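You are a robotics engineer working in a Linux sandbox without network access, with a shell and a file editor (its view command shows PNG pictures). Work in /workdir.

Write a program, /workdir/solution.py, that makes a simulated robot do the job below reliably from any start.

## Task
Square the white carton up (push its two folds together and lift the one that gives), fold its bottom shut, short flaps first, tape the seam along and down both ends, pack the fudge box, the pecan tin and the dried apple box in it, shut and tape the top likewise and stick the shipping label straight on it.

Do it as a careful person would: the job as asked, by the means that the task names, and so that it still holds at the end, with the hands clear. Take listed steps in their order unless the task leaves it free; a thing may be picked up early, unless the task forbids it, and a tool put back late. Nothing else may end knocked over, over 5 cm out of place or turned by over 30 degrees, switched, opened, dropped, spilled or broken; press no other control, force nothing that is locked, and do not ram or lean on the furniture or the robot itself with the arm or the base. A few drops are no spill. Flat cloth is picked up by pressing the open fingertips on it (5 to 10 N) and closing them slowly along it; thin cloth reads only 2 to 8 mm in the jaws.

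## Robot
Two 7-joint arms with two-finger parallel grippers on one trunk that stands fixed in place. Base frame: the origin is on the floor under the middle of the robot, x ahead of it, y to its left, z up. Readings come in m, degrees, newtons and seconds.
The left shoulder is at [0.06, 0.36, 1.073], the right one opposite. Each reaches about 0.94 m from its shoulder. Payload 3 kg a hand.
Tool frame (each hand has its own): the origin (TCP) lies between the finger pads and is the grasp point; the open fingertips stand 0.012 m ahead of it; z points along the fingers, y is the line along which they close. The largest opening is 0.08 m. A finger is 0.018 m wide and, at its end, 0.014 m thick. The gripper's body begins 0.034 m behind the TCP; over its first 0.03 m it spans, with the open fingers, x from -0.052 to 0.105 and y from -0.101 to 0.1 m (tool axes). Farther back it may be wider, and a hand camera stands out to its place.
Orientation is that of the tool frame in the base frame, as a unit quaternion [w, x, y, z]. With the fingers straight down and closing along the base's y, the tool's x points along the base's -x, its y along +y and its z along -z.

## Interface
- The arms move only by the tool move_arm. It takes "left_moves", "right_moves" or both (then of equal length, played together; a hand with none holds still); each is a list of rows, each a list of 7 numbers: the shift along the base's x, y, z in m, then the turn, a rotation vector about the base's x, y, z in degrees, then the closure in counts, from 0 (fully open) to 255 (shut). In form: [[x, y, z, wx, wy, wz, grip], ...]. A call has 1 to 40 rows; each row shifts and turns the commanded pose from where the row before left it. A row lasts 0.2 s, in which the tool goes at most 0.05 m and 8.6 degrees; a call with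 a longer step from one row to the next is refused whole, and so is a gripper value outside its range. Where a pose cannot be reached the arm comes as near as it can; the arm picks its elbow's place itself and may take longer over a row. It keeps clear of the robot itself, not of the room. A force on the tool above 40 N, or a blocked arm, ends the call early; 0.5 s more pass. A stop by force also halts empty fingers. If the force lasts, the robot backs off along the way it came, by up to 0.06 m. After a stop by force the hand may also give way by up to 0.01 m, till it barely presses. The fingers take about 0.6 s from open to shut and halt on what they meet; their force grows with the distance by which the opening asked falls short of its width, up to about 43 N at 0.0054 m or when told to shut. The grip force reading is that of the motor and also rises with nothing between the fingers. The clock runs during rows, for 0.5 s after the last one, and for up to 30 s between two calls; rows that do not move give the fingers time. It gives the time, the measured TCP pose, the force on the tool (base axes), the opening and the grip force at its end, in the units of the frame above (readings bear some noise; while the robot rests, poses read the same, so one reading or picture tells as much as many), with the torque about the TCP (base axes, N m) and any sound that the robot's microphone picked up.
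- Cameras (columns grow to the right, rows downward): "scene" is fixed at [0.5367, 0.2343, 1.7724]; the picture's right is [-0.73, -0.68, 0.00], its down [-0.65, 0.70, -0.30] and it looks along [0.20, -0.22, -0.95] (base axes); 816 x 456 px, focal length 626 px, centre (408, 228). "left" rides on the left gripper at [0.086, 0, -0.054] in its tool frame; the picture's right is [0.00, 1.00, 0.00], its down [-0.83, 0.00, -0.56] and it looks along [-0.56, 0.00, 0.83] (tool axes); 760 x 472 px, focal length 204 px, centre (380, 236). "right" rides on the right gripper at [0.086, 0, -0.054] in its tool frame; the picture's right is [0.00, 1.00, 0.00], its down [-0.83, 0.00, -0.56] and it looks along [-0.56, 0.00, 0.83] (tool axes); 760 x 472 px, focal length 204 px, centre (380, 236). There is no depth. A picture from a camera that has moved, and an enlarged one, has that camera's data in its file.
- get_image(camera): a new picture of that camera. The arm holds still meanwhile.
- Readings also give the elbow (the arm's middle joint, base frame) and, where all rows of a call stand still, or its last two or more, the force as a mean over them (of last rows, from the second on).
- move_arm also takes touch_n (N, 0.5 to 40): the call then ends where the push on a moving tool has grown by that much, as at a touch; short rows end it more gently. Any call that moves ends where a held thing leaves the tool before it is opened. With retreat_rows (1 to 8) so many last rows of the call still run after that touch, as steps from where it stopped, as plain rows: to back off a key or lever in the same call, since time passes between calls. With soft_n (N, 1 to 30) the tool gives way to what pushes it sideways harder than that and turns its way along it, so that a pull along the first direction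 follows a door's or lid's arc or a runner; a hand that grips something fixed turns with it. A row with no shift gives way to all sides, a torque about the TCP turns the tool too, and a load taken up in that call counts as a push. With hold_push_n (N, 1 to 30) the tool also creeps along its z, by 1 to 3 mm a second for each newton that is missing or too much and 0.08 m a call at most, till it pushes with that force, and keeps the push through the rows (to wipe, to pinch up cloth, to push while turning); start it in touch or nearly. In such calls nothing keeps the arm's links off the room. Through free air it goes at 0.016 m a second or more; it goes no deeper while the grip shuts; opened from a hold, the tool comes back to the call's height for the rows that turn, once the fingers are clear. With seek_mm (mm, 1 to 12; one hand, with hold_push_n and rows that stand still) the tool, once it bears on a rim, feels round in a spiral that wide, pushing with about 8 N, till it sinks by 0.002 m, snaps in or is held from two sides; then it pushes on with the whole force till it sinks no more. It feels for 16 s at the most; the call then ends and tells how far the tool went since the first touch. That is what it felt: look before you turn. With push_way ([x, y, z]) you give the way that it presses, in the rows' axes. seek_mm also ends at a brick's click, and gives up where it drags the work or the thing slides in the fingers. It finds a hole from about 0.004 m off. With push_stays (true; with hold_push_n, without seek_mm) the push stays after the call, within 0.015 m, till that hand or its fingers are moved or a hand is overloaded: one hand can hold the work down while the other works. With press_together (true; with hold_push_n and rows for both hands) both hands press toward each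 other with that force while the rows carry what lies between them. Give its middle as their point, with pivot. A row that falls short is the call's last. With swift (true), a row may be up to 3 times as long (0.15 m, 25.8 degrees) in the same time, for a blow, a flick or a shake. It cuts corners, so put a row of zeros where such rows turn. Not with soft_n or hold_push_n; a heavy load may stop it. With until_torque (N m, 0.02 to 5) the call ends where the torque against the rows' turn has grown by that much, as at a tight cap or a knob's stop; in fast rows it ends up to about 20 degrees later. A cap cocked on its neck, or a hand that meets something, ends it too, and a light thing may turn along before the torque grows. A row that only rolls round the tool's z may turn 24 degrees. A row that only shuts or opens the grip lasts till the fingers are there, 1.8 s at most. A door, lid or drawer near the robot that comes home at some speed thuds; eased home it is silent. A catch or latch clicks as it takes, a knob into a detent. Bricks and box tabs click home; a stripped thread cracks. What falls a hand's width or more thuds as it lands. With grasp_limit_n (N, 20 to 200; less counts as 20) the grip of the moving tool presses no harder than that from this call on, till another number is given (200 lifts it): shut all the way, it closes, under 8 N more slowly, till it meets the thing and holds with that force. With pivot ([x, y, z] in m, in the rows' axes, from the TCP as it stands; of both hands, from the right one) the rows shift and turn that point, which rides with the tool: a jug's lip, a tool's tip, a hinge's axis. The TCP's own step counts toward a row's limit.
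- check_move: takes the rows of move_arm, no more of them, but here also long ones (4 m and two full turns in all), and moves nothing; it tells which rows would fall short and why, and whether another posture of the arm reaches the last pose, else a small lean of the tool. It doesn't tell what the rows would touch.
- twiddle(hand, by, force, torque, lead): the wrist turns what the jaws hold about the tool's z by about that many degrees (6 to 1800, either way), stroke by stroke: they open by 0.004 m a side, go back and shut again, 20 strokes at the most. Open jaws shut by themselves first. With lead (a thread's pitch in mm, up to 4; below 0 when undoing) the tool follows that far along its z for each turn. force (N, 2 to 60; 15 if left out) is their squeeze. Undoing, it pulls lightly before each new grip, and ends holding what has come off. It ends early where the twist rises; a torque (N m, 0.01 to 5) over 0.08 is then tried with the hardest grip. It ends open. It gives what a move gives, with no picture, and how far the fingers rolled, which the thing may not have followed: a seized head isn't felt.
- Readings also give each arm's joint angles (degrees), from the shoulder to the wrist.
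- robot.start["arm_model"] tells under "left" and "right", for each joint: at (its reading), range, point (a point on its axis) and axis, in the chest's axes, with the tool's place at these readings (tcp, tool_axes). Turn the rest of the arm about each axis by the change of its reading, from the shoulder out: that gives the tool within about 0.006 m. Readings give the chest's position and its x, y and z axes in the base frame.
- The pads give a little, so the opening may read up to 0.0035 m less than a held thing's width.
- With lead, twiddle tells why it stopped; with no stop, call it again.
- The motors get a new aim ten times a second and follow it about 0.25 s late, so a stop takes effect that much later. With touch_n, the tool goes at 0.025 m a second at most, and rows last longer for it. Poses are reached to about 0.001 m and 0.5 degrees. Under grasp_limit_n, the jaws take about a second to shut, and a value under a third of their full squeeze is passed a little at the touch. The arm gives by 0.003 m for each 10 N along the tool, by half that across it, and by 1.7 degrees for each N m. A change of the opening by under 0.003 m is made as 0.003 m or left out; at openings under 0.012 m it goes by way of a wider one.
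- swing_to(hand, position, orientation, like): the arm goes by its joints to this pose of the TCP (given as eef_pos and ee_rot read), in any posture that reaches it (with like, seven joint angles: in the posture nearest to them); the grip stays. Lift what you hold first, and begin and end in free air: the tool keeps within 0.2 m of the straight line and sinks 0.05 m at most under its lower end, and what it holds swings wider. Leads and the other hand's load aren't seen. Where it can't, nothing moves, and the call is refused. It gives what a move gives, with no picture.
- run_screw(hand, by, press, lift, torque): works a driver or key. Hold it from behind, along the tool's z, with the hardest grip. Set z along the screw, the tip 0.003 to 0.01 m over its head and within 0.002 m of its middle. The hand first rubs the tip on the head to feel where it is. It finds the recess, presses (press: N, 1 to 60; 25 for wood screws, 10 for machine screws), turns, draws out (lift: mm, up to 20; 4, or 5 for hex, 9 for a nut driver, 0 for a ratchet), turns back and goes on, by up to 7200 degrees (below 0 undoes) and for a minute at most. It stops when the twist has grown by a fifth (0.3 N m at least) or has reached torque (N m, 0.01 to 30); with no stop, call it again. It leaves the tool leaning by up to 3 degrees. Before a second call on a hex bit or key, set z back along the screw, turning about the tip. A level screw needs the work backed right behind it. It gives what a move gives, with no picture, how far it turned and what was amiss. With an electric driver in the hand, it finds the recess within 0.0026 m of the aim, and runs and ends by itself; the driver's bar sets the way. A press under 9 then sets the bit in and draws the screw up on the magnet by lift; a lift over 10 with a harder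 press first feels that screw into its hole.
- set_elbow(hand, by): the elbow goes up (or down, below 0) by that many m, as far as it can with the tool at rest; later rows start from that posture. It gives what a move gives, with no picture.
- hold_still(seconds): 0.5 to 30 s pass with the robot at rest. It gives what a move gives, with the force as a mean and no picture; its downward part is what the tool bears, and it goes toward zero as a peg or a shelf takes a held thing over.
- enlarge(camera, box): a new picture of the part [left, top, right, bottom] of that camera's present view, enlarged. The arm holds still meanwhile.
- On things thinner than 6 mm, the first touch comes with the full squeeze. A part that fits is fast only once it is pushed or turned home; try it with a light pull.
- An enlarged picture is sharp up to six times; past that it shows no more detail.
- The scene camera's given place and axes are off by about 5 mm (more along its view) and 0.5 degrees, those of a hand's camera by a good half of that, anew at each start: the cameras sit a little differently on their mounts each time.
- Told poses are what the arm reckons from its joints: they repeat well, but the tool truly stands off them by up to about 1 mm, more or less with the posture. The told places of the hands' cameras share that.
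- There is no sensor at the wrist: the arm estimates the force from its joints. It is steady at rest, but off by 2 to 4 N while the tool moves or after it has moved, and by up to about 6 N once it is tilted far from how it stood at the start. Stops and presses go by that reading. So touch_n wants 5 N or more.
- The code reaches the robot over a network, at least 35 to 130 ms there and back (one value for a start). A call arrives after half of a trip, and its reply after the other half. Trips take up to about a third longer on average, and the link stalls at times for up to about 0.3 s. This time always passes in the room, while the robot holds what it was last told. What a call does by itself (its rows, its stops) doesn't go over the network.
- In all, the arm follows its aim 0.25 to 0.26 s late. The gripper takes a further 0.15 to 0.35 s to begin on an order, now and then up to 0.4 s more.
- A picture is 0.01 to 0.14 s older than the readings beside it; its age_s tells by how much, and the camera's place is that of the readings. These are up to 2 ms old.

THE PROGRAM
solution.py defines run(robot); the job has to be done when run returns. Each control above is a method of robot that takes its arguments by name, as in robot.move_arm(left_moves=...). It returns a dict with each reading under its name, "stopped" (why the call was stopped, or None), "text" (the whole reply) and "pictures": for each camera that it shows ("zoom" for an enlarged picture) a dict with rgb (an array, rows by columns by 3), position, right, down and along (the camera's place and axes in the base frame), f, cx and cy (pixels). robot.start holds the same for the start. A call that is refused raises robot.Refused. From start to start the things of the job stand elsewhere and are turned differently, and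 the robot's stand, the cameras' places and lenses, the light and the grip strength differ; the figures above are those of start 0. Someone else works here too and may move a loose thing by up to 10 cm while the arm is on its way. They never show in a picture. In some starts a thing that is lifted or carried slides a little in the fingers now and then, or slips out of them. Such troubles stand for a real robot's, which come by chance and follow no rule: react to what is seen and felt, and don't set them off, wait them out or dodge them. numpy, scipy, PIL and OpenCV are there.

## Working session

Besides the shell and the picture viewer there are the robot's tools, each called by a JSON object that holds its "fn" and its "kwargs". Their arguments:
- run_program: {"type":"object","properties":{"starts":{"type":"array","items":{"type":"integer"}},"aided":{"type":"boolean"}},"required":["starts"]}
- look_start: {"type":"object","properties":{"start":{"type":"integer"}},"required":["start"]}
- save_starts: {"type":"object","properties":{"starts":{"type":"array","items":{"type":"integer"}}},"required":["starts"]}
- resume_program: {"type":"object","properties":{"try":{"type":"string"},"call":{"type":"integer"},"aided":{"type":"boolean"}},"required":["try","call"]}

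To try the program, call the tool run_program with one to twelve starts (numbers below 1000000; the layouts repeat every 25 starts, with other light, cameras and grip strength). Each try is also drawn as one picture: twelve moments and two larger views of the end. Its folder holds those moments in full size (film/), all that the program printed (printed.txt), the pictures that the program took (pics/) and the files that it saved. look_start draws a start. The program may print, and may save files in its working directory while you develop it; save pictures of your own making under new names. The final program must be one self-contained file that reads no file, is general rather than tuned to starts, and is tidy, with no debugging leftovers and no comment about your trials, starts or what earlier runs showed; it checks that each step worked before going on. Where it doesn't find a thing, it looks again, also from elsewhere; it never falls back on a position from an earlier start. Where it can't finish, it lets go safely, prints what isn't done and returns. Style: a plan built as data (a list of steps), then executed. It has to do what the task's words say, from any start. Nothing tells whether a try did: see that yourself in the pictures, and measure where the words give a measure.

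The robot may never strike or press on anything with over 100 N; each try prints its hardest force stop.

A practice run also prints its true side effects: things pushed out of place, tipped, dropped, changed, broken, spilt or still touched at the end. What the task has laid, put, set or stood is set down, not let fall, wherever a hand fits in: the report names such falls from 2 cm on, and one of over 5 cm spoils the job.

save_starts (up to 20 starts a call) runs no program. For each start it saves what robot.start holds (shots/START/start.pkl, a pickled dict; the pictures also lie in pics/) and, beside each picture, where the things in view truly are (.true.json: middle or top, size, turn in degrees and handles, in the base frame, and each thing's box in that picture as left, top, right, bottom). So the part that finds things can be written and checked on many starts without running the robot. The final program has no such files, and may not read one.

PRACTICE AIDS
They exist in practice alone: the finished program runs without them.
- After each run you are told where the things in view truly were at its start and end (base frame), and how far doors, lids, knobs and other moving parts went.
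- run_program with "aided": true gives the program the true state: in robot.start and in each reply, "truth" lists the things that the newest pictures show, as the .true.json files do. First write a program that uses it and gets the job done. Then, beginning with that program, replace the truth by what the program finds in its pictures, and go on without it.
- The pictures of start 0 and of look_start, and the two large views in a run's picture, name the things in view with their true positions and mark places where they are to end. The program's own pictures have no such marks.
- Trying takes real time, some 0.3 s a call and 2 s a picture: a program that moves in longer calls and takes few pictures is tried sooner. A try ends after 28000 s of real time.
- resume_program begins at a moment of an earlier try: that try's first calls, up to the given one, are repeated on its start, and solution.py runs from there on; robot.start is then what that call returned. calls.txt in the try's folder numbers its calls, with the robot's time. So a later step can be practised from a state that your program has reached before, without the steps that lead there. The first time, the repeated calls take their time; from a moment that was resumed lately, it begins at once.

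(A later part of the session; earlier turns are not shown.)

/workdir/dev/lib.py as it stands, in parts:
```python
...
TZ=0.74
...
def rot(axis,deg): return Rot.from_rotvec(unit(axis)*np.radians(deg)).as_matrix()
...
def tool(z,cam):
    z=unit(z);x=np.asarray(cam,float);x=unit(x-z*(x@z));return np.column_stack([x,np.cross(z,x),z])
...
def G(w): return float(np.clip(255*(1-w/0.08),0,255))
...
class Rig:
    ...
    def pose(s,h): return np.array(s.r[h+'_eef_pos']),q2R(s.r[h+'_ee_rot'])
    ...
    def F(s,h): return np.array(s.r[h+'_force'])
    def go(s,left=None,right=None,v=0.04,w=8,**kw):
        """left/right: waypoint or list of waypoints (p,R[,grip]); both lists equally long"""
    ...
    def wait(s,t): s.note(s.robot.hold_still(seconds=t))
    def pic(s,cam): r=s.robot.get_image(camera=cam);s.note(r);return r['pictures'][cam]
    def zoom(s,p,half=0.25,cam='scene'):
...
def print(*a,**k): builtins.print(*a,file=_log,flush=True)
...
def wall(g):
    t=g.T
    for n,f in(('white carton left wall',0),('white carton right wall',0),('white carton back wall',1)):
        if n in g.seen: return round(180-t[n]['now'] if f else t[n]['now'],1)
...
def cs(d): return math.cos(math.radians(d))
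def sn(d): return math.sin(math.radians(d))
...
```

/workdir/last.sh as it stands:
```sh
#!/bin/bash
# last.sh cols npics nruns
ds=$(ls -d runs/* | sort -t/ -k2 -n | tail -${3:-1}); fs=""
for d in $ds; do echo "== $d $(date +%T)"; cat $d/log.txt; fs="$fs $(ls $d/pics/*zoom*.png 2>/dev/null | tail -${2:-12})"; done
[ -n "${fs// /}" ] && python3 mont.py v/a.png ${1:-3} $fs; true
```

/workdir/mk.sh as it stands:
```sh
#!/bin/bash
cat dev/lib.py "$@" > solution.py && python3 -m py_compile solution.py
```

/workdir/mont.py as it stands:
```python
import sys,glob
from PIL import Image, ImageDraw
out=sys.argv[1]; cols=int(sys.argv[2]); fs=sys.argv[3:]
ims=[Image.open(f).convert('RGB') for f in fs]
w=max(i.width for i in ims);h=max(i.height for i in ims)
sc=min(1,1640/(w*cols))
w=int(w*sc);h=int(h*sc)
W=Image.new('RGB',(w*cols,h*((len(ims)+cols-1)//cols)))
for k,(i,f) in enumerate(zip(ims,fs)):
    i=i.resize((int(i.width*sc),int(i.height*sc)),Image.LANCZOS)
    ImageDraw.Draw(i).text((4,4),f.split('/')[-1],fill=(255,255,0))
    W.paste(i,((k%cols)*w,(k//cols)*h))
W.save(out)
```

{"fn": "resume_program", "kwargs": {"try": "010_start37", "call": 15, "aided": true}}

```text
start 37: the program ran to its end; ended at 119 s after 25 calls; force stops 0; side effects: gift carton right is still touched; gift carton back is still touched; picture: runs/017_start37/film.png
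truly, at the start (base frame, m): fudge box middle [0.677, -0.237, 0.758], turned 3.0 degrees; white carton inside top [0.643, 0.178, 0.818], turned -89.0 degrees; pecan tin middle [0.507, -0.434, 0.771], turned -43.0 degrees; dried apple box middle [0.642, -0.367, 0.76], turned -29.0 degrees; shipping label middle [0.803, -0.216, 0.815], turned -115.0 degrees; white carton left bottom flap middle [0.602, 0.213, 0.748], turned to 0.0 degrees (shut 90.0, open 0.0); white carton left wall middle [0.687, 0.214, 0.748], turned to 2.0 degrees (shut 90.0, open 0.0); white carton front bottom flap middle [0.599, 0.177, 0.742], turned to 0.0 degrees (shut 90.0, open 0.0); white carton left top flap middle [0.772, 0.216, 0.748], turned to 0.0 degrees (shut 90.0, open 0.0); white carton front top flap middle [0.776, 0.18, 0.742], turned to 0.0 degrees (shut 90.0, open 0.0); white carton back bottom flap middle [0.601, 0.027, 0.751], turned to 0.0 degrees (shut 90.0, open 0.0); white carton back wall middle [0.69, 0.029, 0.751], turned to 178.0 degrees (shut 90.0, open 0.0); white carton back top flap middle [0.779, 0.031, 0.751], turned to 0.0 degrees (shut 90.0, open 0.0)
truly, at the end (base frame, m): fudge box middle [0.677, -0.237, 0.758], turned 3.0 degrees; white carton inside top [0.673, 0.203, 0.818], turned -102.0 degrees; pecan tin middle [0.507, -0.434, 0.771], turned -43.0 degrees; dried apple box middle [0.642, -0.367, 0.76], turned -29.0 degrees; shipping label middle [0.803, -0.216, 0.815], turned -115.0 degrees; white carton back bottom flap middle [0.634, 0.196, 0.871], turned to 38.2 degrees (shut 90.0, open 0.0); white carton right wall middle [0.693, 0.078, 0.818], turned to 84.3 degrees (shut 90.0, open 0.0); white carton right top flap middle [0.776, 0.061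, 0.818], turned to -0.0 degrees (shut 90.0, open 0.0); white carton right bottom flap middle [0.609, 0.094, 0.818], turned to -1.5 degrees (shut 90.0, open 0.0); white carton back wall middle [0.713, 0.18, 0.895], turned to 95.7 degrees (shut 90.0, open 0.0); white carton left bottom flap middle [0.654, 0.314, 0.819], turned to 0.0 degrees (shut 90.0, open 0.0); white carton back top flap middle [0.801, 0.162, 0.895], turned to 0.0 degrees (shut 90.0, open 0.0); white carton left wall middle [0.737, 0.297, 0.819], turned to 84.3 degrees (shut 90.0, open 0.0); white carton front bottom flap middle [0.629, 0.212, 0.742], turned to 0.9 degrees (shut 90.0, open 0.0); white carton front top flap middle [0.803, 0.177, 0.742], turned to 0.0 degrees (shut 90.0, open 0.0); white carton left top flap middle [0.821, 0.28, 0.819], turned to 0.0 degrees (shut 90.0, open 0.0)
truly, parts that move: white carton left bottom flap turns from 90 (shut) to 0 (open) degrees: 0 at the start, 0 to 0 on the way, 0 at the end; white carton left wall turns from 90 (shut) to 0 (open) degrees: 2 at the start, 2 to 89.6 on the way, 84.3 at the end; white carton front bottom flap turns from 90 (shut) to 0 (open) degrees: 0 at the start, 0 to 0.9 on the way, 0.9 at the end; white carton left top flap turns from 90 (shut) to 0 (open) degrees: 0 at the start, 0 to 0 on the way, 0 at the end; white carton front top flap turns from 90 (shut) to 0 (open) degrees: 0 at the start, 0 to 0 on the way, 0 at the end; white carton back bottom flap turns from 90 (shut) to 0 (open) degrees: 0 at the start, 0 to 71.6 on the way, 38.2 at the end; white carton back wall turns from 90 (shut) to 0 (open) degrees: 178 at the start, 90.4 to 178 on the way, 95.7 at the end; white carton back top flap turns from 90 (shut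) to 0 (open) degrees: 0 at the start, 0 to 0 on the way, 0 at the end
```

```bash
cd /workdir && ./last.sh 2 8
```

```text
== runs/017_start37 14:38:54
[ -24.5    8.7   28.3  128.1   29.4   46.1 -107.1]
[38s] fold 30: backB=16 backT=0 backwall=90 frontB=1 frontT=0 leftB=0 leftT=0 leftwall=90 | in ([0.639, 0.178, 0.819], -88.0) | FL [ 6.2 -3.8 19.8] FR [-2.5  1.5 12.7]
[43s]   free: backB=3 backT=0 backwall=91 frontB=1 frontT=0 leftB=0 leftT=0 leftwall=89 | in ([0.641, 0.179, 0.818], -88.0) | FL [ 1.2 -1.2  0.1] FR [ 1.  -1.5 10.7]
[46s] fold 50: backB=45 backT=0 backwall=91 frontB=1 frontT=0 leftB=0 leftT=0 leftwall=89 | in ([0.638, 0.179, 0.818], -87.0) | FL [ 1.4 -3.  24.8] FR [ 0.4  0.3 12. ]
[51s]   free: backB=22 backT=0 backwall=92 frontB=1 frontT=0 leftB=0 leftT=0 leftwall=88 | in ([0.638, 0.179, 0.818], -87.0) | FL [ 0.6 -2.7 -0.6] FR [-0.3 -1.2 12.4]
[55s] fold 70: backB=70 backT=0 backwall=92 frontB=1 frontT=0 leftB=0 leftT=0 leftwall=88 | in ([0.639, 0.18, 0.818], -87.0) | FL [-7.3 -2.  17.9] FR [ 0.3 -1.8 11.3]
[60s]   free: backB=35 backT=0 backwall=92 frontB=1 frontT=0 leftB=0 leftT=0 leftwall=88 | in ([0.639, 0.18, 0.818], -87.0) | FL [ 1.2 -1.8 -0.5] FR [-0.8 -1.3 12.1]
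[65s] fold 90: backB=72 backT=0 backwall=93 frontB=1 frontT=0 leftB=0 leftT=0 leftwall=87 | in ([0.647, 0.185, 0.818], -91.0) | FL [-10.7   1.   19.5] FR [ 0.  -3.6 10.8]
[72s]   free: backB=38 backT=0 backwall=93 frontB=1 frontT=0 leftB=0 leftT=0 leftwall=87 rightB=-2 rightT=-0 rightwall=87 | in ([0.647, 0.185, 0.818], -91.0) | FL [ 0.6 -1.4 -1. ] FR [-0.2 -1.  11.3]
[77s] fold 105: backB=67 backT=0 backwall=94 frontB=1 frontT=0 leftB=0 leftT=0 leftwall=86 rightB=-4 rightT=-0 rightwall=86 | in ([0.658, 0.192, 0.818], -95.0) | FL [-2.6  3.   3.9] FR [-1.3 -4.9 10.6]
[84s]   free: backB=38 backT=0 backwall=94 frontB=1 frontT=0 leftB=0 leftT=0 leftwall=86 rightB=-2 rightT=-0 rightwall=86 | in ([0.658, 0.193, 0.818], -95.0) | FL [ 2.  -2.9 -0.6] FR [ 0.3 -1.6 10.8]
[90s] fold 120: backB=55 backT=0 backwall=96 frontB=1 frontT=0 leftB=0 leftT=0 leftwall=84 rightB=-4 rightT=-0 rightwall=84 | in ([0.673, 0.202, 0.819], -102.0) | FL [-1.8  0.4  1.8] FR [-1.5 -3.8 10.4]
[98s]   free: backB=38 backT=0 backwall=95 frontB=1 frontT=0 leftB=0 leftT=0 leftwall=85 rightB=-2 rightT=-0 rightwall=85 | in ([0.673, 0.202, 0.818], -102.0) | FL [ 1.4 -1.9  0.2] FR [-0.4 -1.6 10.3]
[119s] 20 s later: backB=38 backT=0 backwall=96 frontB=1 frontT=0 leftB=0 leftT=0 leftwall=84 rightB=-2 rightT=-0 rightwall=84 | in ([0.673, 0.203, 0.818], -102.0) | FL [ 1.5 -2.   0.2] FR [-0.8 -1.7 10.3]
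```

View /workdir/v/a.png

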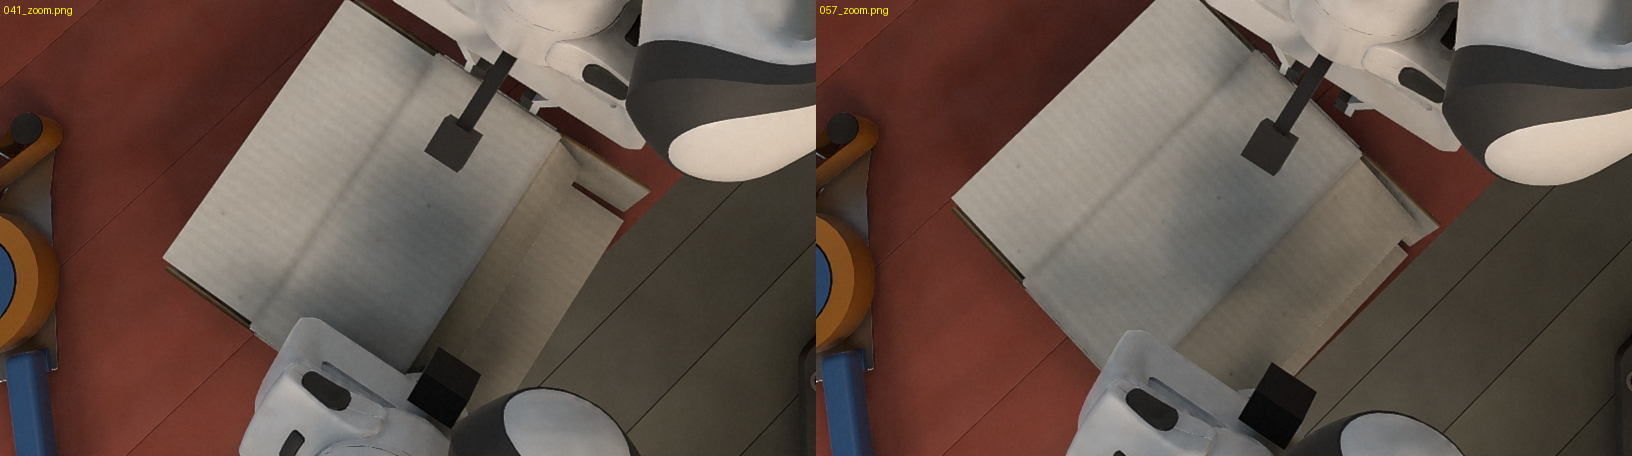

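```bash
cd /workdir
cat > dev/e1.py <<'E'
def main(robot):
    g=Rig(robot,(G(.03),G(.03)));u=rot(Z,1)@Y;v=np.cross(u,Z);C=np.array([.643,.177,TZ])+v*.044
    P=lambda a,b,c:C+a*u+b*v+c*Z
    def sh(tag): print(f"{tag} wall {wall(g)} in {g.T['white carton inside']['top']} {g.T['white carton inside']['yaw']} FL {g.F('left')} FR {g.F('right')} eR {((g.pose('right')[0]-g.cmd['right'][0])*1000).round(1)}")
    def L(a,z,t):
        R=tool(-Z*cs(t)-u*sn(t),-u);return (P(a,0,z)-R@np.array([.009,0,.012]),R,G(.03))
    def Rr(a,z,t):
        R=tool(-Z*cs(t)+u*sn(t),u);return (P(a,0,z)-R@np.array([.009,0,.012]),R,G(.03))
    g.go(left=L(.09,.02,65),right=Rr(-.1125,.147,20),v=.004);sh('a')
    g.go(left=L(.07,.015,68),right=Rr(-.1125,.143,20),v=.004);sh('b')
    g.go(left=[L(.16,.03,68),L(.2,.2,20)],v=.02);sh('left off')
    for z in(.12,.10,.075,.05,.025):
        g.go(right=Rr(-.1125,z,20),v=.005);sh(f'z {z}')
        g.zoom(P(0,0,.07),.3)
        g.go(right=Rr(-.1125,.19,20),v=.01);g.wait(1);g.pic('scene');sh('   free')
        g.go(right=Rr(-.1125,.16,20),v=.01)
    g.go(right=Rr(-.2,.25,20))
    g.zoom(P(0,0,.07),.3)
E
./mk.sh dev/e1.py
```

```text
(no output)
```

{"fn": "resume_program", "kwargs": {"try": "010_start37", "call": 15, "aided": true}}

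```text
start 37: the program ran to its end; ended at 29 s after 1 calls; force stops 0; side effects: gift carton right is still touched; gift carton left is still touched; picture: runs/018_start37/film.png
truly, at the start (base frame, m): fudge box middle [0.677, -0.237, 0.758], turned 3.0 degrees; white carton inside top [0.643, 0.178, 0.818], turned -89.0 degrees; pecan tin middle [0.507, -0.434, 0.771], turned -43.0 degrees; dried apple box middle [0.642, -0.367, 0.76], turned -29.0 degrees; shipping label middle [0.803, -0.216, 0.815], turned -115.0 degrees; white carton left bottom flap middle [0.602, 0.213, 0.748], turned to 0.0 degrees (shut 90.0, open 0.0); white carton left wall middle [0.687, 0.214, 0.748], turned to 2.0 degrees (shut 90.0, open 0.0); white carton front bottom flap middle [0.599, 0.177, 0.742], turned to 0.0 degrees (shut 90.0, open 0.0); white carton left top flap middle [0.772, 0.216, 0.748], turned to 0.0 degrees (shut 90.0, open 0.0); white carton front top flap middle [0.776, 0.18, 0.742], turned to 0.0 degrees (shut 90.0, open 0.0); white carton back bottom flap middle [0.601, 0.027, 0.751], turned to 0.0 degrees (shut 90.0, open 0.0); white carton back wall middle [0.69, 0.029, 0.751], turned to 178.0 degrees (shut 90.0, open 0.0); white carton back top flap middle [0.779, 0.031, 0.751], turned to 0.0 degrees (shut 90.0, open 0.0)
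truly, at the end (base frame, m): fudge box middle [0.677, -0.237, 0.758], turned 3.0 degrees; pecan tin middle [0.507, -0.434, 0.771], turned -43.0 degrees; dried apple box middle [0.642, -0.367, 0.76], turned -29.0 degrees; shipping label middle [0.803, -0.216, 0.815], turned -115.0 degrees; white carton left wall middle [0.686, 0.282, 0.818], turned to 94.3 degrees (shut 90.0, open 0.0); white carton right wall middle [0.689, 0.059, 0.819], turned to 94.3 degrees (shut 90.0, open 0.0); white carton left top flap middle [0.771, 0.283, 0.818], turned to 0.0 degrees (shut 90.0, open 0.0); white carton left bottom flap middle [0.601, 0.281, 0.818], turned to 0.0 degrees (shut 90.0, open 0.0); white carton right top flap middle [0.774, 0.06, 0.818], turned to -0.0 degrees (shut 90.0, open 0.0); white carton right bottom flap middle [0.604, 0.057, 0.818], turned to 0.0 degrees (shut 90.0, open 0.0); white carton back wall middle [0.687, 0.176, 0.895], turned to 85.7 degrees (shut 90.0, open 0.0); white carton back top flap middle [0.776, 0.177, 0.895], turned to 0.0 degrees (shut 90.0, open 0.0); white carton back bottom flap middle [0.599, 0.175, 0.895], turned to 0.0 degrees (shut 90.0, open 0.0); blue tape gun middle [0.921, 0.409, 0.769], turned -44.0 degrees; label feeder middle [0.826, -0.227, 0.777], turned -115.0 degrees; leaflet middle [1.093, -0.117, 0.873], turned -107.0 degrees
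truly, parts that move: white carton left bottom flap turns from 90 (shut) to 0 (open) degrees: 0 at the start, 0 to 0 on the way, 0 at the end; white carton left wall turns from 90 (shut) to 0 (open) degrees: 2 at the start, 2 to 94.3 on the way, 94.3 at the end; white carton front bottom flap turns from 90 (shut) to 0 (open) degrees: 0 at the start, 0 to 0 on the way, 0 at the end; white carton left top flap turns from 90 (shut) to 0 (open) degrees: 0 at the start, 0 to 0 on the way, 0 at the end; white carton front top flap turns from 90 (shut) to 0 (open) degrees: 0 at the start, 0 to 0 on the way, 0 at the end; white carton back bottom flap turns from 90 (shut) to 0 (open) degrees: 0 at the start, 0 to 0 on the way, 0 at the end; white carton back wall turns from 90 (shut) to 0 (open) degrees: 178 at the start, 85.7 to 178 on the way, 85.7 at the end; white carton back top flap turns from 90 (shut) to 0 (open) degrees: 0 at the start, 0 to 0 on the way, 0 at the end
EXC
```

```bash
cd /workdir && ./last.sh 3 6
```

```text
== runs/018_start37 14:41:32
Traceback (most recent call last):
  File "solution.py", line 133, in run
    try: main(robot)
         ~~~~^^^^^^^
  File "solution.py", line 161, in main
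    g.go(left=L(.09,.02,65),right=Rr(-.1125,.147,20),v=.004);sh('a')
                                                             ~~^^^^^
  File "solution.py", line 156, in sh
    def sh(tag): print(f"{tag} wall {wall(g)} in {g.T['white carton inside']['top']} {g.T['white carton inside']['yaw']} FL {g.F('left')} FR {g.F('right')} eR {((g.pose('right')[0]-g.cmd['right'][0])*1000).round(1)}")
                                                  ~~~^^^^^^^^^^^^^^^^^^^^^^^
KeyError: 'white carton inside'
```

View /workdir/v/a.png

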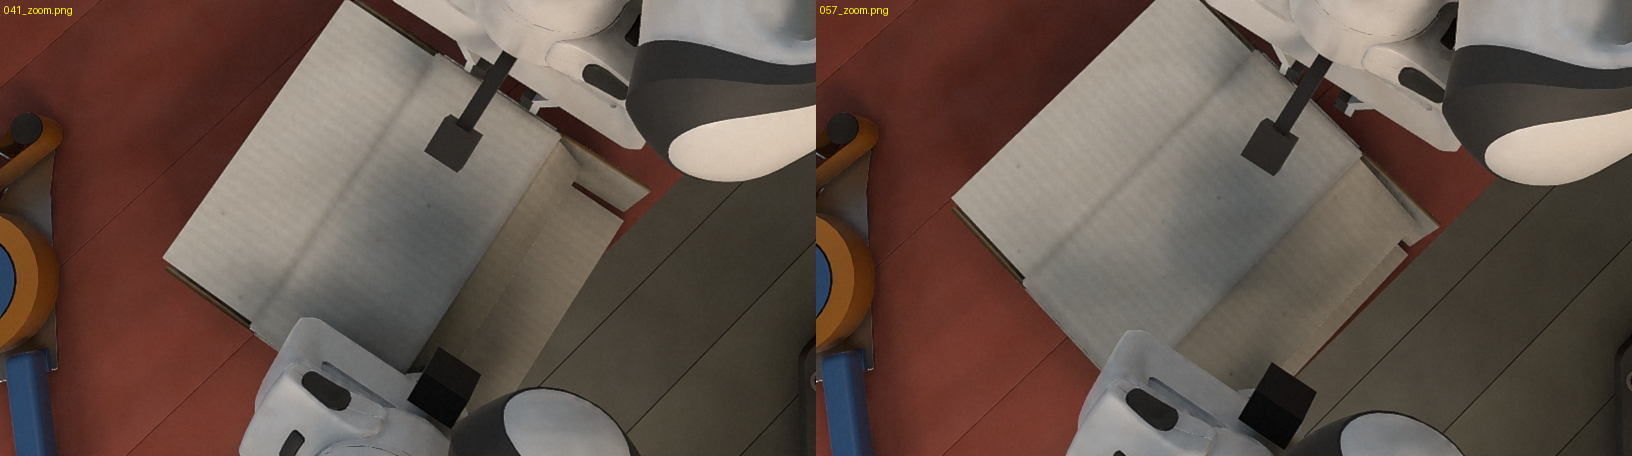

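```bash
cd /workdir && python3 - <<'E'
s=open('dev/e1.py').read()
s=s.replace("""in {g.T['white carton inside']['top']} {g.T['white carton inside']['yaw']} FL""","""back {g.T['white carton back wall']['centre']} FL""")
open('dev/e1.py','w').write(s)
E
./mk.sh dev/e1.py
```

```text
(no output)
```

{"fn": "resume_program", "kwargs": {"try": "010_start37", "call": 15, "aided": true}}

```text
start 37: the program ran to its end; ended at 84 s after 36 calls; force stops 2, the hardest at 47 N; side effects: none; picture: runs/019_start37/film.png
truly, at the start (base frame, m): fudge box middle [0.677, -0.237, 0.758], turned 3.0 degrees; white carton inside top [0.643, 0.178, 0.818], turned -89.0 degrees; pecan tin middle [0.507, -0.434, 0.771], turned -43.0 degrees; dried apple box middle [0.642, -0.367, 0.76], turned -29.0 degrees; shipping label middle [0.803, -0.216, 0.815], turned -115.0 degrees; white carton left bottom flap middle [0.602, 0.213, 0.748], turned to 0.0 degrees (shut 90.0, open 0.0); white carton left wall middle [0.687, 0.214, 0.748], turned to 2.0 degrees (shut 90.0, open 0.0); white carton front bottom flap middle [0.599, 0.177, 0.742], turned to 0.0 degrees (shut 90.0, open 0.0); white carton left top flap middle [0.772, 0.216, 0.748], turned to 0.0 degrees (shut 90.0, open 0.0); white carton front top flap middle [0.776, 0.18, 0.742], turned to 0.0 degrees (shut 90.0, open 0.0); white carton back bottom flap middle [0.601, 0.027, 0.751], turned to 0.0 degrees (shut 90.0, open 0.0); white carton back wall middle [0.69, 0.029, 0.751], turned to 178.0 degrees (shut 90.0, open 0.0); white carton back top flap middle [0.779, 0.031, 0.751], turned to 0.0 degrees (shut 90.0, open 0.0)
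truly, at the end (base frame, m): fudge box middle [0.677, -0.237, 0.758], turned 3.0 degrees; white carton inside top [0.639, 0.225, 0.818], turned -88.0 degrees; pecan tin middle [0.507, -0.434, 0.771], turned -43.0 degrees; dried apple box middle [0.642, -0.367, 0.76], turned -29.0 degrees; shipping label middle [0.803, -0.216, 0.815], turned -115.0 degrees; white carton left wall middle [0.682, 0.263, 0.76], turned to 11.0 degrees (shut 90.0, open 0.0); white carton left top flap middle [0.767, 0.266, 0.76], turned to 0.0 degrees (shut 90.0, open 0.0); white carton left bottom flap middle [0.597, 0.26, 0.76], turned to 0.0 degrees (shut 90.0, open 0.0); white carton back wall middle [0.688, 0.079, 0.774], turned to 169.0 degrees (shut 90.0, open 0.0); white carton back bottom flap middle [0.599, 0.076, 0.774], turned to 0.0 degrees (shut 90.0, open 0.0); white carton back top flap middle [0.777, 0.082, 0.774], turned to 0.0 degrees (shut 90.0, open 0.0); white carton front top flap middle [0.772, 0.229, 0.742], turned to 0.1 degrees (shut 90.0, open 0.0); white carton front bottom flap middle [0.595, 0.223, 0.742], turned to 0.3 degrees (shut 90.0, open 0.0); blue tape gun middle [0.921, 0.409, 0.769], turned -44.0 degrees; label feeder middle [0.826, -0.227, 0.777], turned -115.0 degrees; leaflet middle [1.093, -0.117, 0.873], turned -107.0 degrees
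truly, parts that move: white carton left bottom flap turns from 90 (shut) to 0 (open) degrees: 0 at the start, 0 to 0 on the way, 0 at the end; white carton left wall turns from 90 (shut) to 0 (open) degrees: 2 at the start, 2 to 96.5 on the way, 11 at the end; white carton front bottom flap turns from 90 (shut) to 0 (open) degrees: 0 at the start, 0 to 0.3 on the way, 0.3 at the end; white carton left top flap turns from 90 (shut) to 0 (open) degrees: 0 at the start, 0 to 0 on the way, 0 at the end; white carton front top flap turns from 90 (shut) to 0 (open) degrees: 0 at the start, 0 to 0.1 on the way, 0.1 at the end; white carton back bottom flap turns from 90 (shut) to 0 (open) degrees: 0 at the start, 0 to 0 on the way, 0 at the end; white carton back wall turns from 90 (shut) to 0 (open) degrees: 178 at the start, 83.5 to 178 on the way, 169 at the end; white carton back top flap turns from 90 (shut) to 0 (open) degrees: 0 at the start, 0 to 0 on the way, 0 at the end
```

```bash
cd /workdir && ./last.sh 3 6
```

```text
== runs/019_start37 14:47:04
a wall 94.2 back [0.687, 0.176, 0.895] FL [-2.  16.1 18.1] FR [-0.8 -1.9 18.8] eR [0.8 0.2 7.8]
  STOP: stopped in row 4 (left hand): the force on the tool passed its limit at 44 N (the readings are from after the stop); the commanded pose is now the measured one
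b wall 96.5 back [0.688, 0.176, 0.894] FL [ 0.4 -5.4  5.4] FR [ 0.9 -1.3  2. ] eR [0. 0. 0.]
left off wall 95.8 back [0.687, 0.176, 0.895] FL [ 1.3 -2.5  1.1] FR [-0.4 -0.5  2.9] eR [-1.4 -0.8 -0.1]
  STOP: stopped in row 8 (right hand): the force on the tool passed its limit at 47 N (the readings are from after the stop); the commanded pose is now the measured one
z 0.12 wall 93.1 back [0.687, 0.181, 0.895] FL [ 1.7 -2.   0.2] FR [2.1 0.  4.6] eR [0. 0. 0.]
   free wall 45.4 back [0.688, 0.099, 0.852] FL [ 1.1 -2.1  0.7] FR [-1.   0.3 -0.9] eR [-0.1 -0.2 -1.5]
z 0.1 wall 34.0 back [0.688, 0.09, 0.829] FL [ 1.  -2.1  0.5] FR [-0.8  0.1 -0.6] eR [-0.2  0.1 -1.7]
   free wall 34.0 back [0.688, 0.09, 0.829] FL [ 1.  -2.   0.5] FR [ 0.2  0.3 -1.1] eR [-1.2 -0.  -2.7]
z 0.075 wall 23.1 back [0.688, 0.082, 0.804] FL [ 1.1 -2.1  0.6] FR [-0.9  0.1 -0.6] eR [-0.8  0.1 -1.7]
   free wall 26.2 back [0.688, 0.085, 0.812] FL [ 1.2 -2.2  0.5] FR [ 0.2  0.9 -3. ] eR [-0.7  0.1 -2. ]
z 0.05 wall 12.9 back [0.688, 0.078, 0.779] FL [ 1.5 -2.3  0.4] FR [-0.8  0.7 -0.6] eR [-1.  -0.  -2.1]
   free wall 18.3 back [0.688, 0.082, 0.793] FL [ 0.8 -2.2  0.3] FR [ 0.2  0.  -1.4] eR [-0.4 -0.5 -1.7]
z 0.025 wall 3.2 back [0.688, 0.077, 0.754] FL [ 0.8 -2.   0.1] FR [-1.1 -0.7  0. ] eR [-0.6 -0.2 -1.9]
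   free wall 11.0 back [0.688, 0.079, 0.774] FL [ 0.8 -2.2  0.1] FR [-0.1  0.9 -1.9] eR [-0.7  0.1 -2.1]
```

View /workdir/v/a.png

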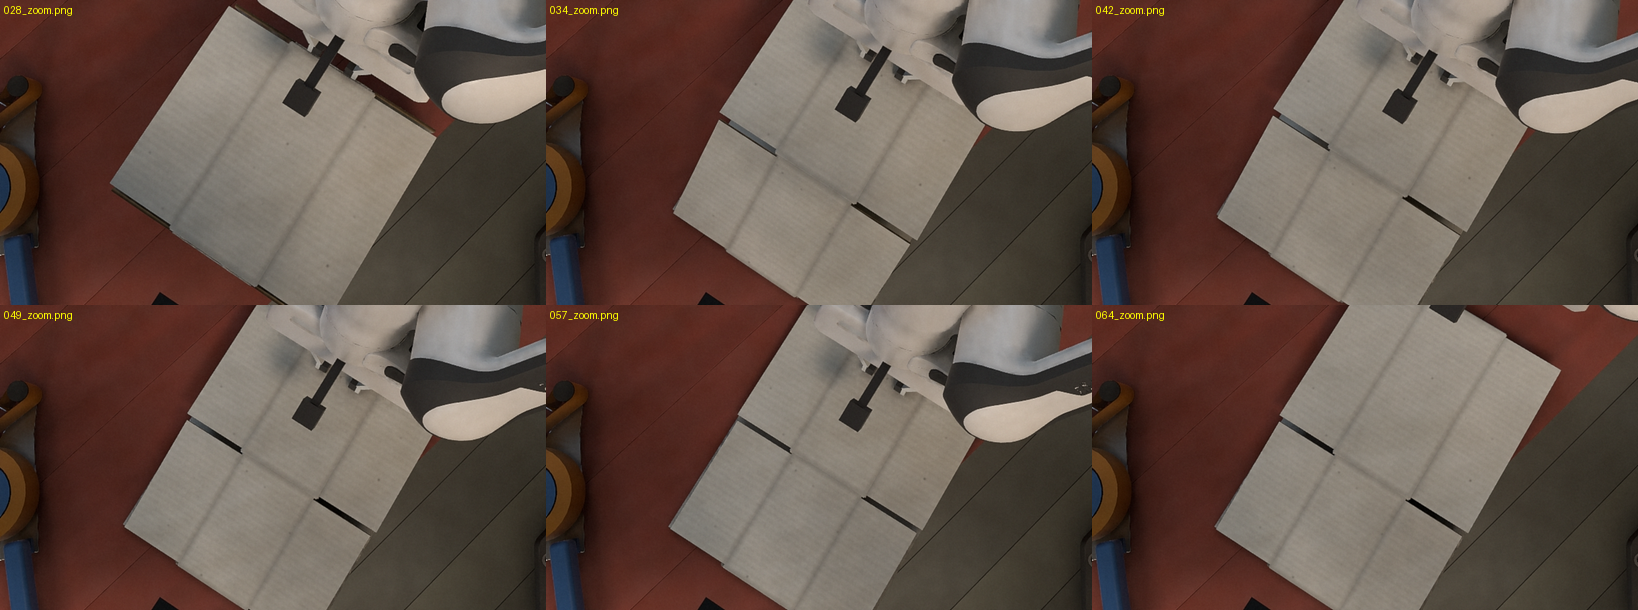

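```bash
cd /workdir && cat > dev/e1.py <<'E'
def main(robot):
    g=Rig(robot,(G(.03),G(.03)));u=rot(Z,1)@Y;v=np.cross(u,Z);C=np.array([.643,.177,TZ])+v*.044
    P=lambda a,b,c:C+a*u+b*v+c*Z
    def sh(tag): print(f"{tag} wall {wall(g)} back {g.T['white carton back wall']['centre']} FL {g.F('left')} FR {g.F('right')} eR {((g.pose('right')[0]-g.cmd['right'][0])*1000).round(1)}")
    def L(a,z,t):
        R=tool(-Z*cs(t)-u*sn(t),-u);return (P(a,0,z)-R@np.array([.009,0,.012]),R,G(.03))
    def Rr(a,z,t):
        R=tool(-Z*cs(t)+u*sn(t),u);return (P(a,0,z)-R@np.array([.009,0,.012]),R,G(.03))
    def A(th,dr=0): return Rr(-.1125-(.152+dr)*cs(th),.0+(.152+dr)*sn(th),20)
    g.go(left=[L(.16,.05,60),L(.25,.3,20)],v=.02);sh('left off')
    last=90
    for th in(95,100,110,125,140,160):
        g.go(right=[A(t) for t in range(last,th+1,5)],v=.006);sh(f'th {th}')
        if th>=110:
            g.zoom(P(0,0,.07),.3)
            g.go(right=[A(t) for t in range(th,65,-5)],v=.01);g.wait(1);g.pic('scene');sh('   back at 70')
            last=70
        else: last=th
    g.go(right=Rr(-.2,.25,20));g.wait(1)
    g.zoom(P(0,0,.07),.3);sh('free')
E
./mk.sh dev/e1.py
```

```text
(no output)
```

{"fn": "resume_program", "kwargs": {"try": "010_start37", "call": 15, "aided": true}}

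```text
start 37: the program ran to its end; ended at 98 s after 29 calls; force stops 0; side effects: none; picture: runs/020_start37/film.png
truly, at the start (base frame, m): fudge box middle [0.677, -0.237, 0.758], turned 3.0 degrees; white carton inside top [0.643, 0.178, 0.818], turned -89.0 degrees; pecan tin middle [0.507, -0.434, 0.771], turned -43.0 degrees; dried apple box middle [0.642, -0.367, 0.76], turned -29.0 degrees; shipping label middle [0.803, -0.216, 0.815], turned -115.0 degrees; white carton left bottom flap middle [0.602, 0.213, 0.748], turned to 0.0 degrees (shut 90.0, open 0.0); white carton left wall middle [0.687, 0.214, 0.748], turned to 2.0 degrees (shut 90.0, open 0.0); white carton front bottom flap middle [0.599, 0.177, 0.742], turned to 0.0 degrees (shut 90.0, open 0.0); white carton left top flap middle [0.772, 0.216, 0.748], turned to 0.0 degrees (shut 90.0, open 0.0); white carton front top flap middle [0.776, 0.18, 0.742], turned to 0.0 degrees (shut 90.0, open 0.0); white carton back bottom flap middle [0.601, 0.027, 0.751], turned to 0.0 degrees (shut 90.0, open 0.0); white carton back wall middle [0.69, 0.029, 0.751], turned to 178.0 degrees (shut 90.0, open 0.0); white carton back top flap middle [0.779, 0.031, 0.751], turned to 0.0 degrees (shut 90.0, open 0.0)
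truly, at the end (base frame, m): fudge box middle [0.677, -0.237, 0.758], turned 3.0 degrees; white carton inside top [0.631, 0.297, 0.818], turned -85.0 degrees; pecan tin middle [0.507, -0.434, 0.771], turned -43.0 degrees; dried apple box middle [0.642, -0.367, 0.76], turned -29.0 degrees; shipping label middle [0.803, -0.216, 0.815], turned -115.0 degrees; white carton right wall middle [0.693, 0.121, 0.768], turned to 20.7 degrees (shut 90.0, open 0.0); white carton back wall middle [0.689, 0.162, 0.799], turned to 159.3 degrees (shut 90.0, open 0.0); white carton right bottom flap middle [0.608, 0.113, 0.768], turned to 0.0 degrees (shut 90.0, open 0.0); white carton back bottom flap middle [0.601, 0.153, 0.799], turned to 0.0 degrees (shut 90.0, open 0.0); white carton right top flap middle [0.777, 0.129, 0.768], turned to -0.0 degrees (shut 90.0, open 0.0); white carton left wall middle [0.672, 0.342, 0.772], turned to 20.7 degrees (shut 90.0, open 0.0); white carton back top flap middle [0.777, 0.17, 0.799], turned to 0.0 degrees (shut 90.0, open 0.0); white carton left top flap middle [0.756, 0.35, 0.772], turned to 0.0 degrees (shut 90.0, open 0.0); white carton left bottom flap middle [0.587, 0.334, 0.772], turned to 0.0 degrees (shut 90.0, open 0.0); label feeder middle [0.826, -0.227, 0.777], turned -115.0 degrees; white carton front top flap middle [0.764, 0.31, 0.742], turned to 0.0 degrees (shut 90.0, open 0.0)
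truly, parts that move: white carton left bottom flap turns from 90 (shut) to 0 (open) degrees: 0 at the start, 0 to 0 on the way, 0 at the end; white carton left wall turns from 90 (shut) to 0 (open) degrees: 2 at the start, 2 to 110.5 on the way, 20.7 at the end; white carton front bottom flap turns from 90 (shut) to 0 (open) degrees: 0 at the start, 0 to 0 on the way, 0 at the end; white carton left top flap turns from 90 (shut) to 0 (open) degrees: 0 at the start, 0 to 0 on the way, 0 at the end; white carton front top flap turns from 90 (shut) to 0 (open) degrees: 0 at the start, 0 to 0 on the way, 0 at the end; white carton back bottom flap turns from 90 (shut) to 0 (open) degrees: 0 at the start, 0 to 0 on the way, 0 at the end; white carton back wall turns from 90 (shut) to 0 (open) degrees: 178 at the start, 69.5 to 178 on the way, 159.3 at the end; white carton back top flap turns from 90 (shut) to 0 (open) degrees: 0 at the start, 0 to 0 on the way, 0 at the end
```

```bash
cd /workdir && ./last.sh 3 6
```

```text
== runs/020_start37 14:48:58
left off wall 89.4 back [0.687, 0.177, 0.895] FL [ 1.4 -1.5  0.5] FR [-0.6 -1.9  8.9] eR [0.  0.5 0. ]
th 95 wall 93.8 back [0.687, 0.189, 0.895] FL [ 1.4 -1.6  0.7] FR [ 3.7 -0.4 11.7] eR [ 1.2 -0.3  3.8]
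th 100 wall 99.5 back [0.687, 0.203, 0.893] FL [ 1.2 -1.8  0.8] FR [ 2.2 -0.2 13.3] eR [1.  1.5 3.8]
th 110 wall 110.4 back [0.686, 0.231, 0.886] FL [ 0.9 -1.6  0.8] FR [ 3.8  1.9 11.5] eR [0.2 2.1 4. ]
   back at 70 wall 52.6 back [0.688, 0.122, 0.865] FL [ 0.9 -1.4  0.7] FR [-0.5  0.  -2. ] eR [-2.3  0.3 -6.3]
th 125 wall 43.7 back [0.688, 0.132, 0.849] FL [ 1.  -1.6  1. ] FR [ 0.1 -1.1 -0.7] eR [-3.  -0.4 -6.4]
   back at 70 wall 43.6 back [0.688, 0.132, 0.849] FL [ 0.9 -1.6  0.9] FR [-0.1  0.3 -1.3] eR [-3.3 -0.  -5.9]
th 140 wall 30.9 back [0.688, 0.145, 0.823] FL [ 0.7 -1.4  1.1] FR [-0.1 -0.1  0. ] eR [-4.4 -0.4 -6.1]
   back at 70 wall 31.7 back [0.688, 0.147, 0.824] FL [ 0.5 -1.7  0.6] FR [-0.9  0.2 -1.5] eR [-4.9 -0.6 -6. ]
th 160 wall 11.8 back [0.69, 0.155, 0.776] FL [ 0.1 -1.6  0.1] FR [-0.3 -1.2 -1.6] eR [-5.9 -0.6 -6.8]
   back at 70 wall 20.7 back [0.689, 0.162, 0.799] FL [ 0.8 -1.5  0.5] FR [-0.6  0.7 -2. ] eR [-4.9 -0.8 -6.1]
free wall 20.7 back [0.689, 0.162, 0.799] FL [ 1.  -1.9  0.5] FR [-0.8  0.2 -1.1] eR [-5.6 -0.7 -6.4]
```

View /workdir/v/a.png

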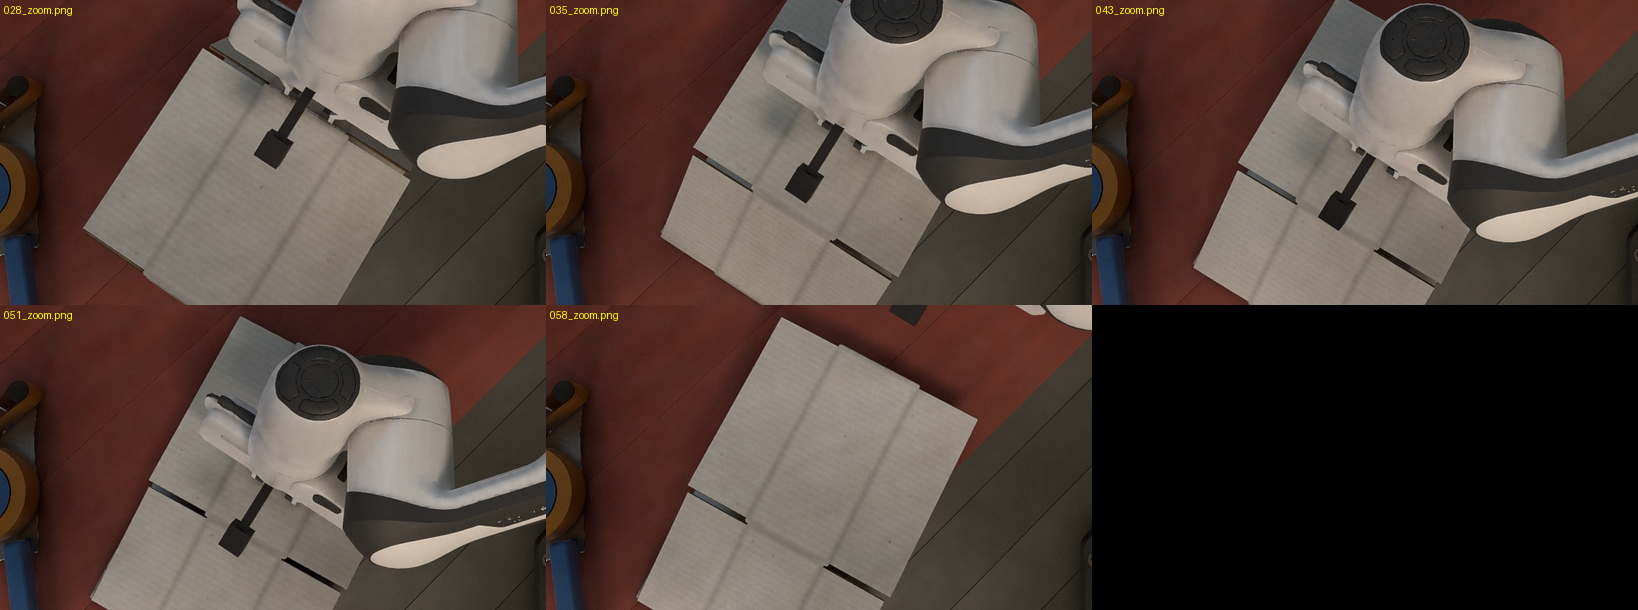

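```bash
cd /workdir && python3 - <<'E'
s=open('dev/e1.py').read()
a=s.index("    last=90")
s=s[:a]+'''    last=90
    for th in(110,120,130,140,150,160,170):
        g.go(right=[A(t) for t in range(last,th+1,5)],v=.006);sh(f'th {th}');last=th
        if g.F('right')[2]>25: break
    g.zoom(P(0,0,.07),.3)
    for t in range(last-10,89,-10):
        g.go(right=A(t,.012),v=.006);sh(f'   back {t}')
    g.go(right=Rr(-.2,.25,20));g.wait(1)
    g.zoom(P(0,0,.07),.3);sh('free')
'''
open('dev/e1.py','w').write(s)
E
./mk.sh dev/e1.py
```

```text
(no output)
```

{"fn": "resume_program", "kwargs": {"try": "010_start37", "call": 15, "aided": true}}

```text
start 37: the program ran to its end; ended at 62 s after 21 calls; force stops 0; side effects: none; picture: runs/021_start37/film.png
truly, at the start (base frame, m): fudge box middle [0.677, -0.237, 0.758], turned 3.0 degrees; white carton inside top [0.643, 0.178, 0.818], turned -89.0 degrees; pecan tin middle [0.507, -0.434, 0.771], turned -43.0 degrees; dried apple box middle [0.642, -0.367, 0.76], turned -29.0 degrees; shipping label middle [0.803, -0.216, 0.815], turned -115.0 degrees; white carton left bottom flap middle [0.602, 0.213, 0.748], turned to 0.0 degrees (shut 90.0, open 0.0); white carton left wall middle [0.687, 0.214, 0.748], turned to 2.0 degrees (shut 90.0, open 0.0); white carton front bottom flap middle [0.599, 0.177, 0.742], turned to 0.0 degrees (shut 90.0, open 0.0); white carton left top flap middle [0.772, 0.216, 0.748], turned to 0.0 degrees (shut 90.0, open 0.0); white carton front top flap middle [0.776, 0.18, 0.742], turned to 0.0 degrees (shut 90.0, open 0.0); white carton back bottom flap middle [0.601, 0.027, 0.751], turned to 0.0 degrees (shut 90.0, open 0.0); white carton back wall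 middle [0.69, 0.029, 0.751], turned to 178.0 degrees (shut 90.0, open 0.0); white carton back top flap middle [0.779, 0.031, 0.751], turned to 0.0 degrees (shut 90.0, open 0.0)
truly, at the end (base frame, m): fudge box middle [0.677, -0.237, 0.758], turned 3.0 degrees; pecan tin middle [0.507, -0.434, 0.771], turned -43.0 degrees; dried apple box middle [0.642, -0.367, 0.76], turned -29.0 degrees; shipping label middle [0.803, -0.216, 0.815], turned -115.0 degrees; white carton back wall middle [0.684, 0.32, 0.854], turned to 134.0 degrees (shut 90.0, open 0.0); white carton back top flap middle [0.773, 0.322, 0.854], turned to 0.0 degrees (shut 90.0, open 0.0); white carton back bottom flap middle [0.595, 0.319, 0.854], turned to 0.0 degrees (shut 90.0, open 0.0); white carton left wall middle [0.681, 0.484, 0.799], turned to 46.0 degrees (shut 90.0, open 0.0); white carton left top flap middle [0.766, 0.484, 0.798], turned to 1.5 degrees (shut 90.0, open 0.0); white carton left bottom flap middle [0.597, 0.482, 0.799], turned to 0.0 degrees (shut 90.0, open 0.0); white carton right wall middle [0.685, 0.261, 0.796], turned to 46.0 degrees (shut 90.0, open 0.0); white carton front top flap middle [0.771, 0.426, 0.742], turned to 0.0 degrees (shut 90.0, open 0.0); white carton right top flap middle [0.77, 0.262, 0.796], turned to -0.0 degrees (shut 90.0, open 0.0); white carton right bottom flap middle [0.6, 0.26, 0.796], turned to 0.0 degrees (shut 90.0, open 0.0); label feeder middle [0.826, -0.227, 0.777], turned -115.0 degrees; blue tape gun middle [0.924, 0.414, 0.769], turned -50.0 degrees
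truly, parts that move: white carton left bottom flap turns from 90 (shut) to 0 (open) degrees: 0 at the start, 0 to 0 on the way, 0 at the end; white carton left wall turns from 90 (shut) to 0 (open) degrees: 2 at the start, 2 to 110.5 on the way, 46 at the end; white carton front bottom flap turns from 90 (shut) to 0 (open) degrees: 0 at the start, 0 to 0 on the way, 0 at the end; white carton left top flap turns from 90 (shut) to 0 (open) degrees: 0 at the start, 0 to 1.5 on the way, 1.5 at the end; white carton front top flap turns from 90 (shut) to 0 (open) degrees: 0 at the start, 0 to 0 on the way, 0 at the end; white carton back bottom flap turns from 90 (shut) to 0 (open) degrees: 0 at the start, 0 to 0 on the way, 0 at the end; white carton back wall turns from 90 (shut) to 0 (open) degrees: 178 at the start, 69.5 to 178 on the way, 134 at the end; white carton back top flap turns from 90 (shut) to 0 (open) degrees: 0 at the start, 0 to 0 on the way, 0 at the end
```

```bash
cd /workdir && ./last.sh 2 6
```

```text
== runs/021_start37 14:50:05
left off wall 89.4 back [0.687, 0.177, 0.895] FL [ 1.4 -1.5  0.5] FR [-0.6 -1.9  8.9] eR [0.  0.5 0. ]
th 110 wall 110.5 back [0.686, 0.231, 0.886] FL [ 1.3 -1.8  0.4] FR [ 2.4  3.6 11.9] eR [-0.1  2.   3.9]
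th 120 wall 85.2 back [0.686, 0.253, 0.895] FL [ 1.  -1.7  0.4] FR [ 0.8 -0.1 -1.1] eR [-2.5 -0.  -6.5]
th 130 wall 72.1 back [0.686, 0.265, 0.888] FL [ 0.5 -1.6  0.5] FR [ 0.4 -1.2 -1.2] eR [-2.3 -0.2 -6.7]
th 140 wall 63.3 back [0.686, 0.283, 0.88] FL [ 0.7 -1.7  0.4] FR [ 0.3 -2.1 -0.2] eR [-2.4  0.2 -6. ]
th 150 wall 48.5 back [0.685, 0.299, 0.858] FL [ 0.9 -1.4  0.2] FR [-1.1  0.2 -1.7] eR [-2.7  1.1 -6.6]
th 160 wall 41.6 back [0.685, 0.312, 0.845] FL [ 0.4 -1.6  0.6] FR [-0.4 -0.5 -2. ] eR [-2.4  0.6 -6.7]
th 170 wall 41.6 back [0.685, 0.312, 0.845] FL [ 0.4 -1.4  0.6] FR [ 1.2 -0.2 -2. ] eR [-4.4 -1.  -2.6]
   back 160 wall 46.0 back [0.684, 0.32, 0.854] FL [ 0.4 -1.3  0.4] FR [ 0.3  0.3 -1.5] eR [-4.  -1.9 -1.4]
   back 150 wall 46.0 back [0.684, 0.32, 0.854] FL [ 0.1 -1.3  0.5] FR [-0.5  0.7 -2.3] eR [-4.5 -1.4 -2. ]
   back 140 wall 46.0 back [0.684, 0.32, 0.854] FL [ 0.3 -1.5  0.6] FR [ 0.5 -0.2 -0.7] eR [-4.4 -1.  -1.8]
   back 130 wall 46.0 back [0.684, 0.32, 0.854] FL [ 0.5 -1.6  0.7] FR [-0.1  1.  -1.4] eR [-3.9 -1.7 -1.9]
   back 120 wall 46.0 back [0.684, 0.32, 0.854] FL [ 0.7 -1.5  0.5] FR [ 0.1  0.  -2.1] eR [-3.7 -1.8 -1.8]
   back 110 wall 46.0 back [0.684, 0.32, 0.854] FL [ 0.7 -1.4  0.6] FR [-0.4 -1.7 -1.3] eR [-3.2 -1.5 -2.1]
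   back 100 wall 46.0 back [0.684, 0.32, 0.854] FL [ 1.1 -1.3  0.4] FR [ 0.5  0.  -1.9] eR [-3.7 -1.7 -2. ]
   back 90 wall 46.0 back [0.684, 0.32, 0.854] FL [ 0.8 -1.5  0.3] FR [-1.9 -0.7 -2. ] eR [-3.6 -1.5 -2.3]
free wall 46.0 back [0.684, 0.32, 0.854] FL [ 0.7 -1.7  0.6] FR [-0.9  0.4 -1.1] eR [-3.8 -1.4 -2.1]
```

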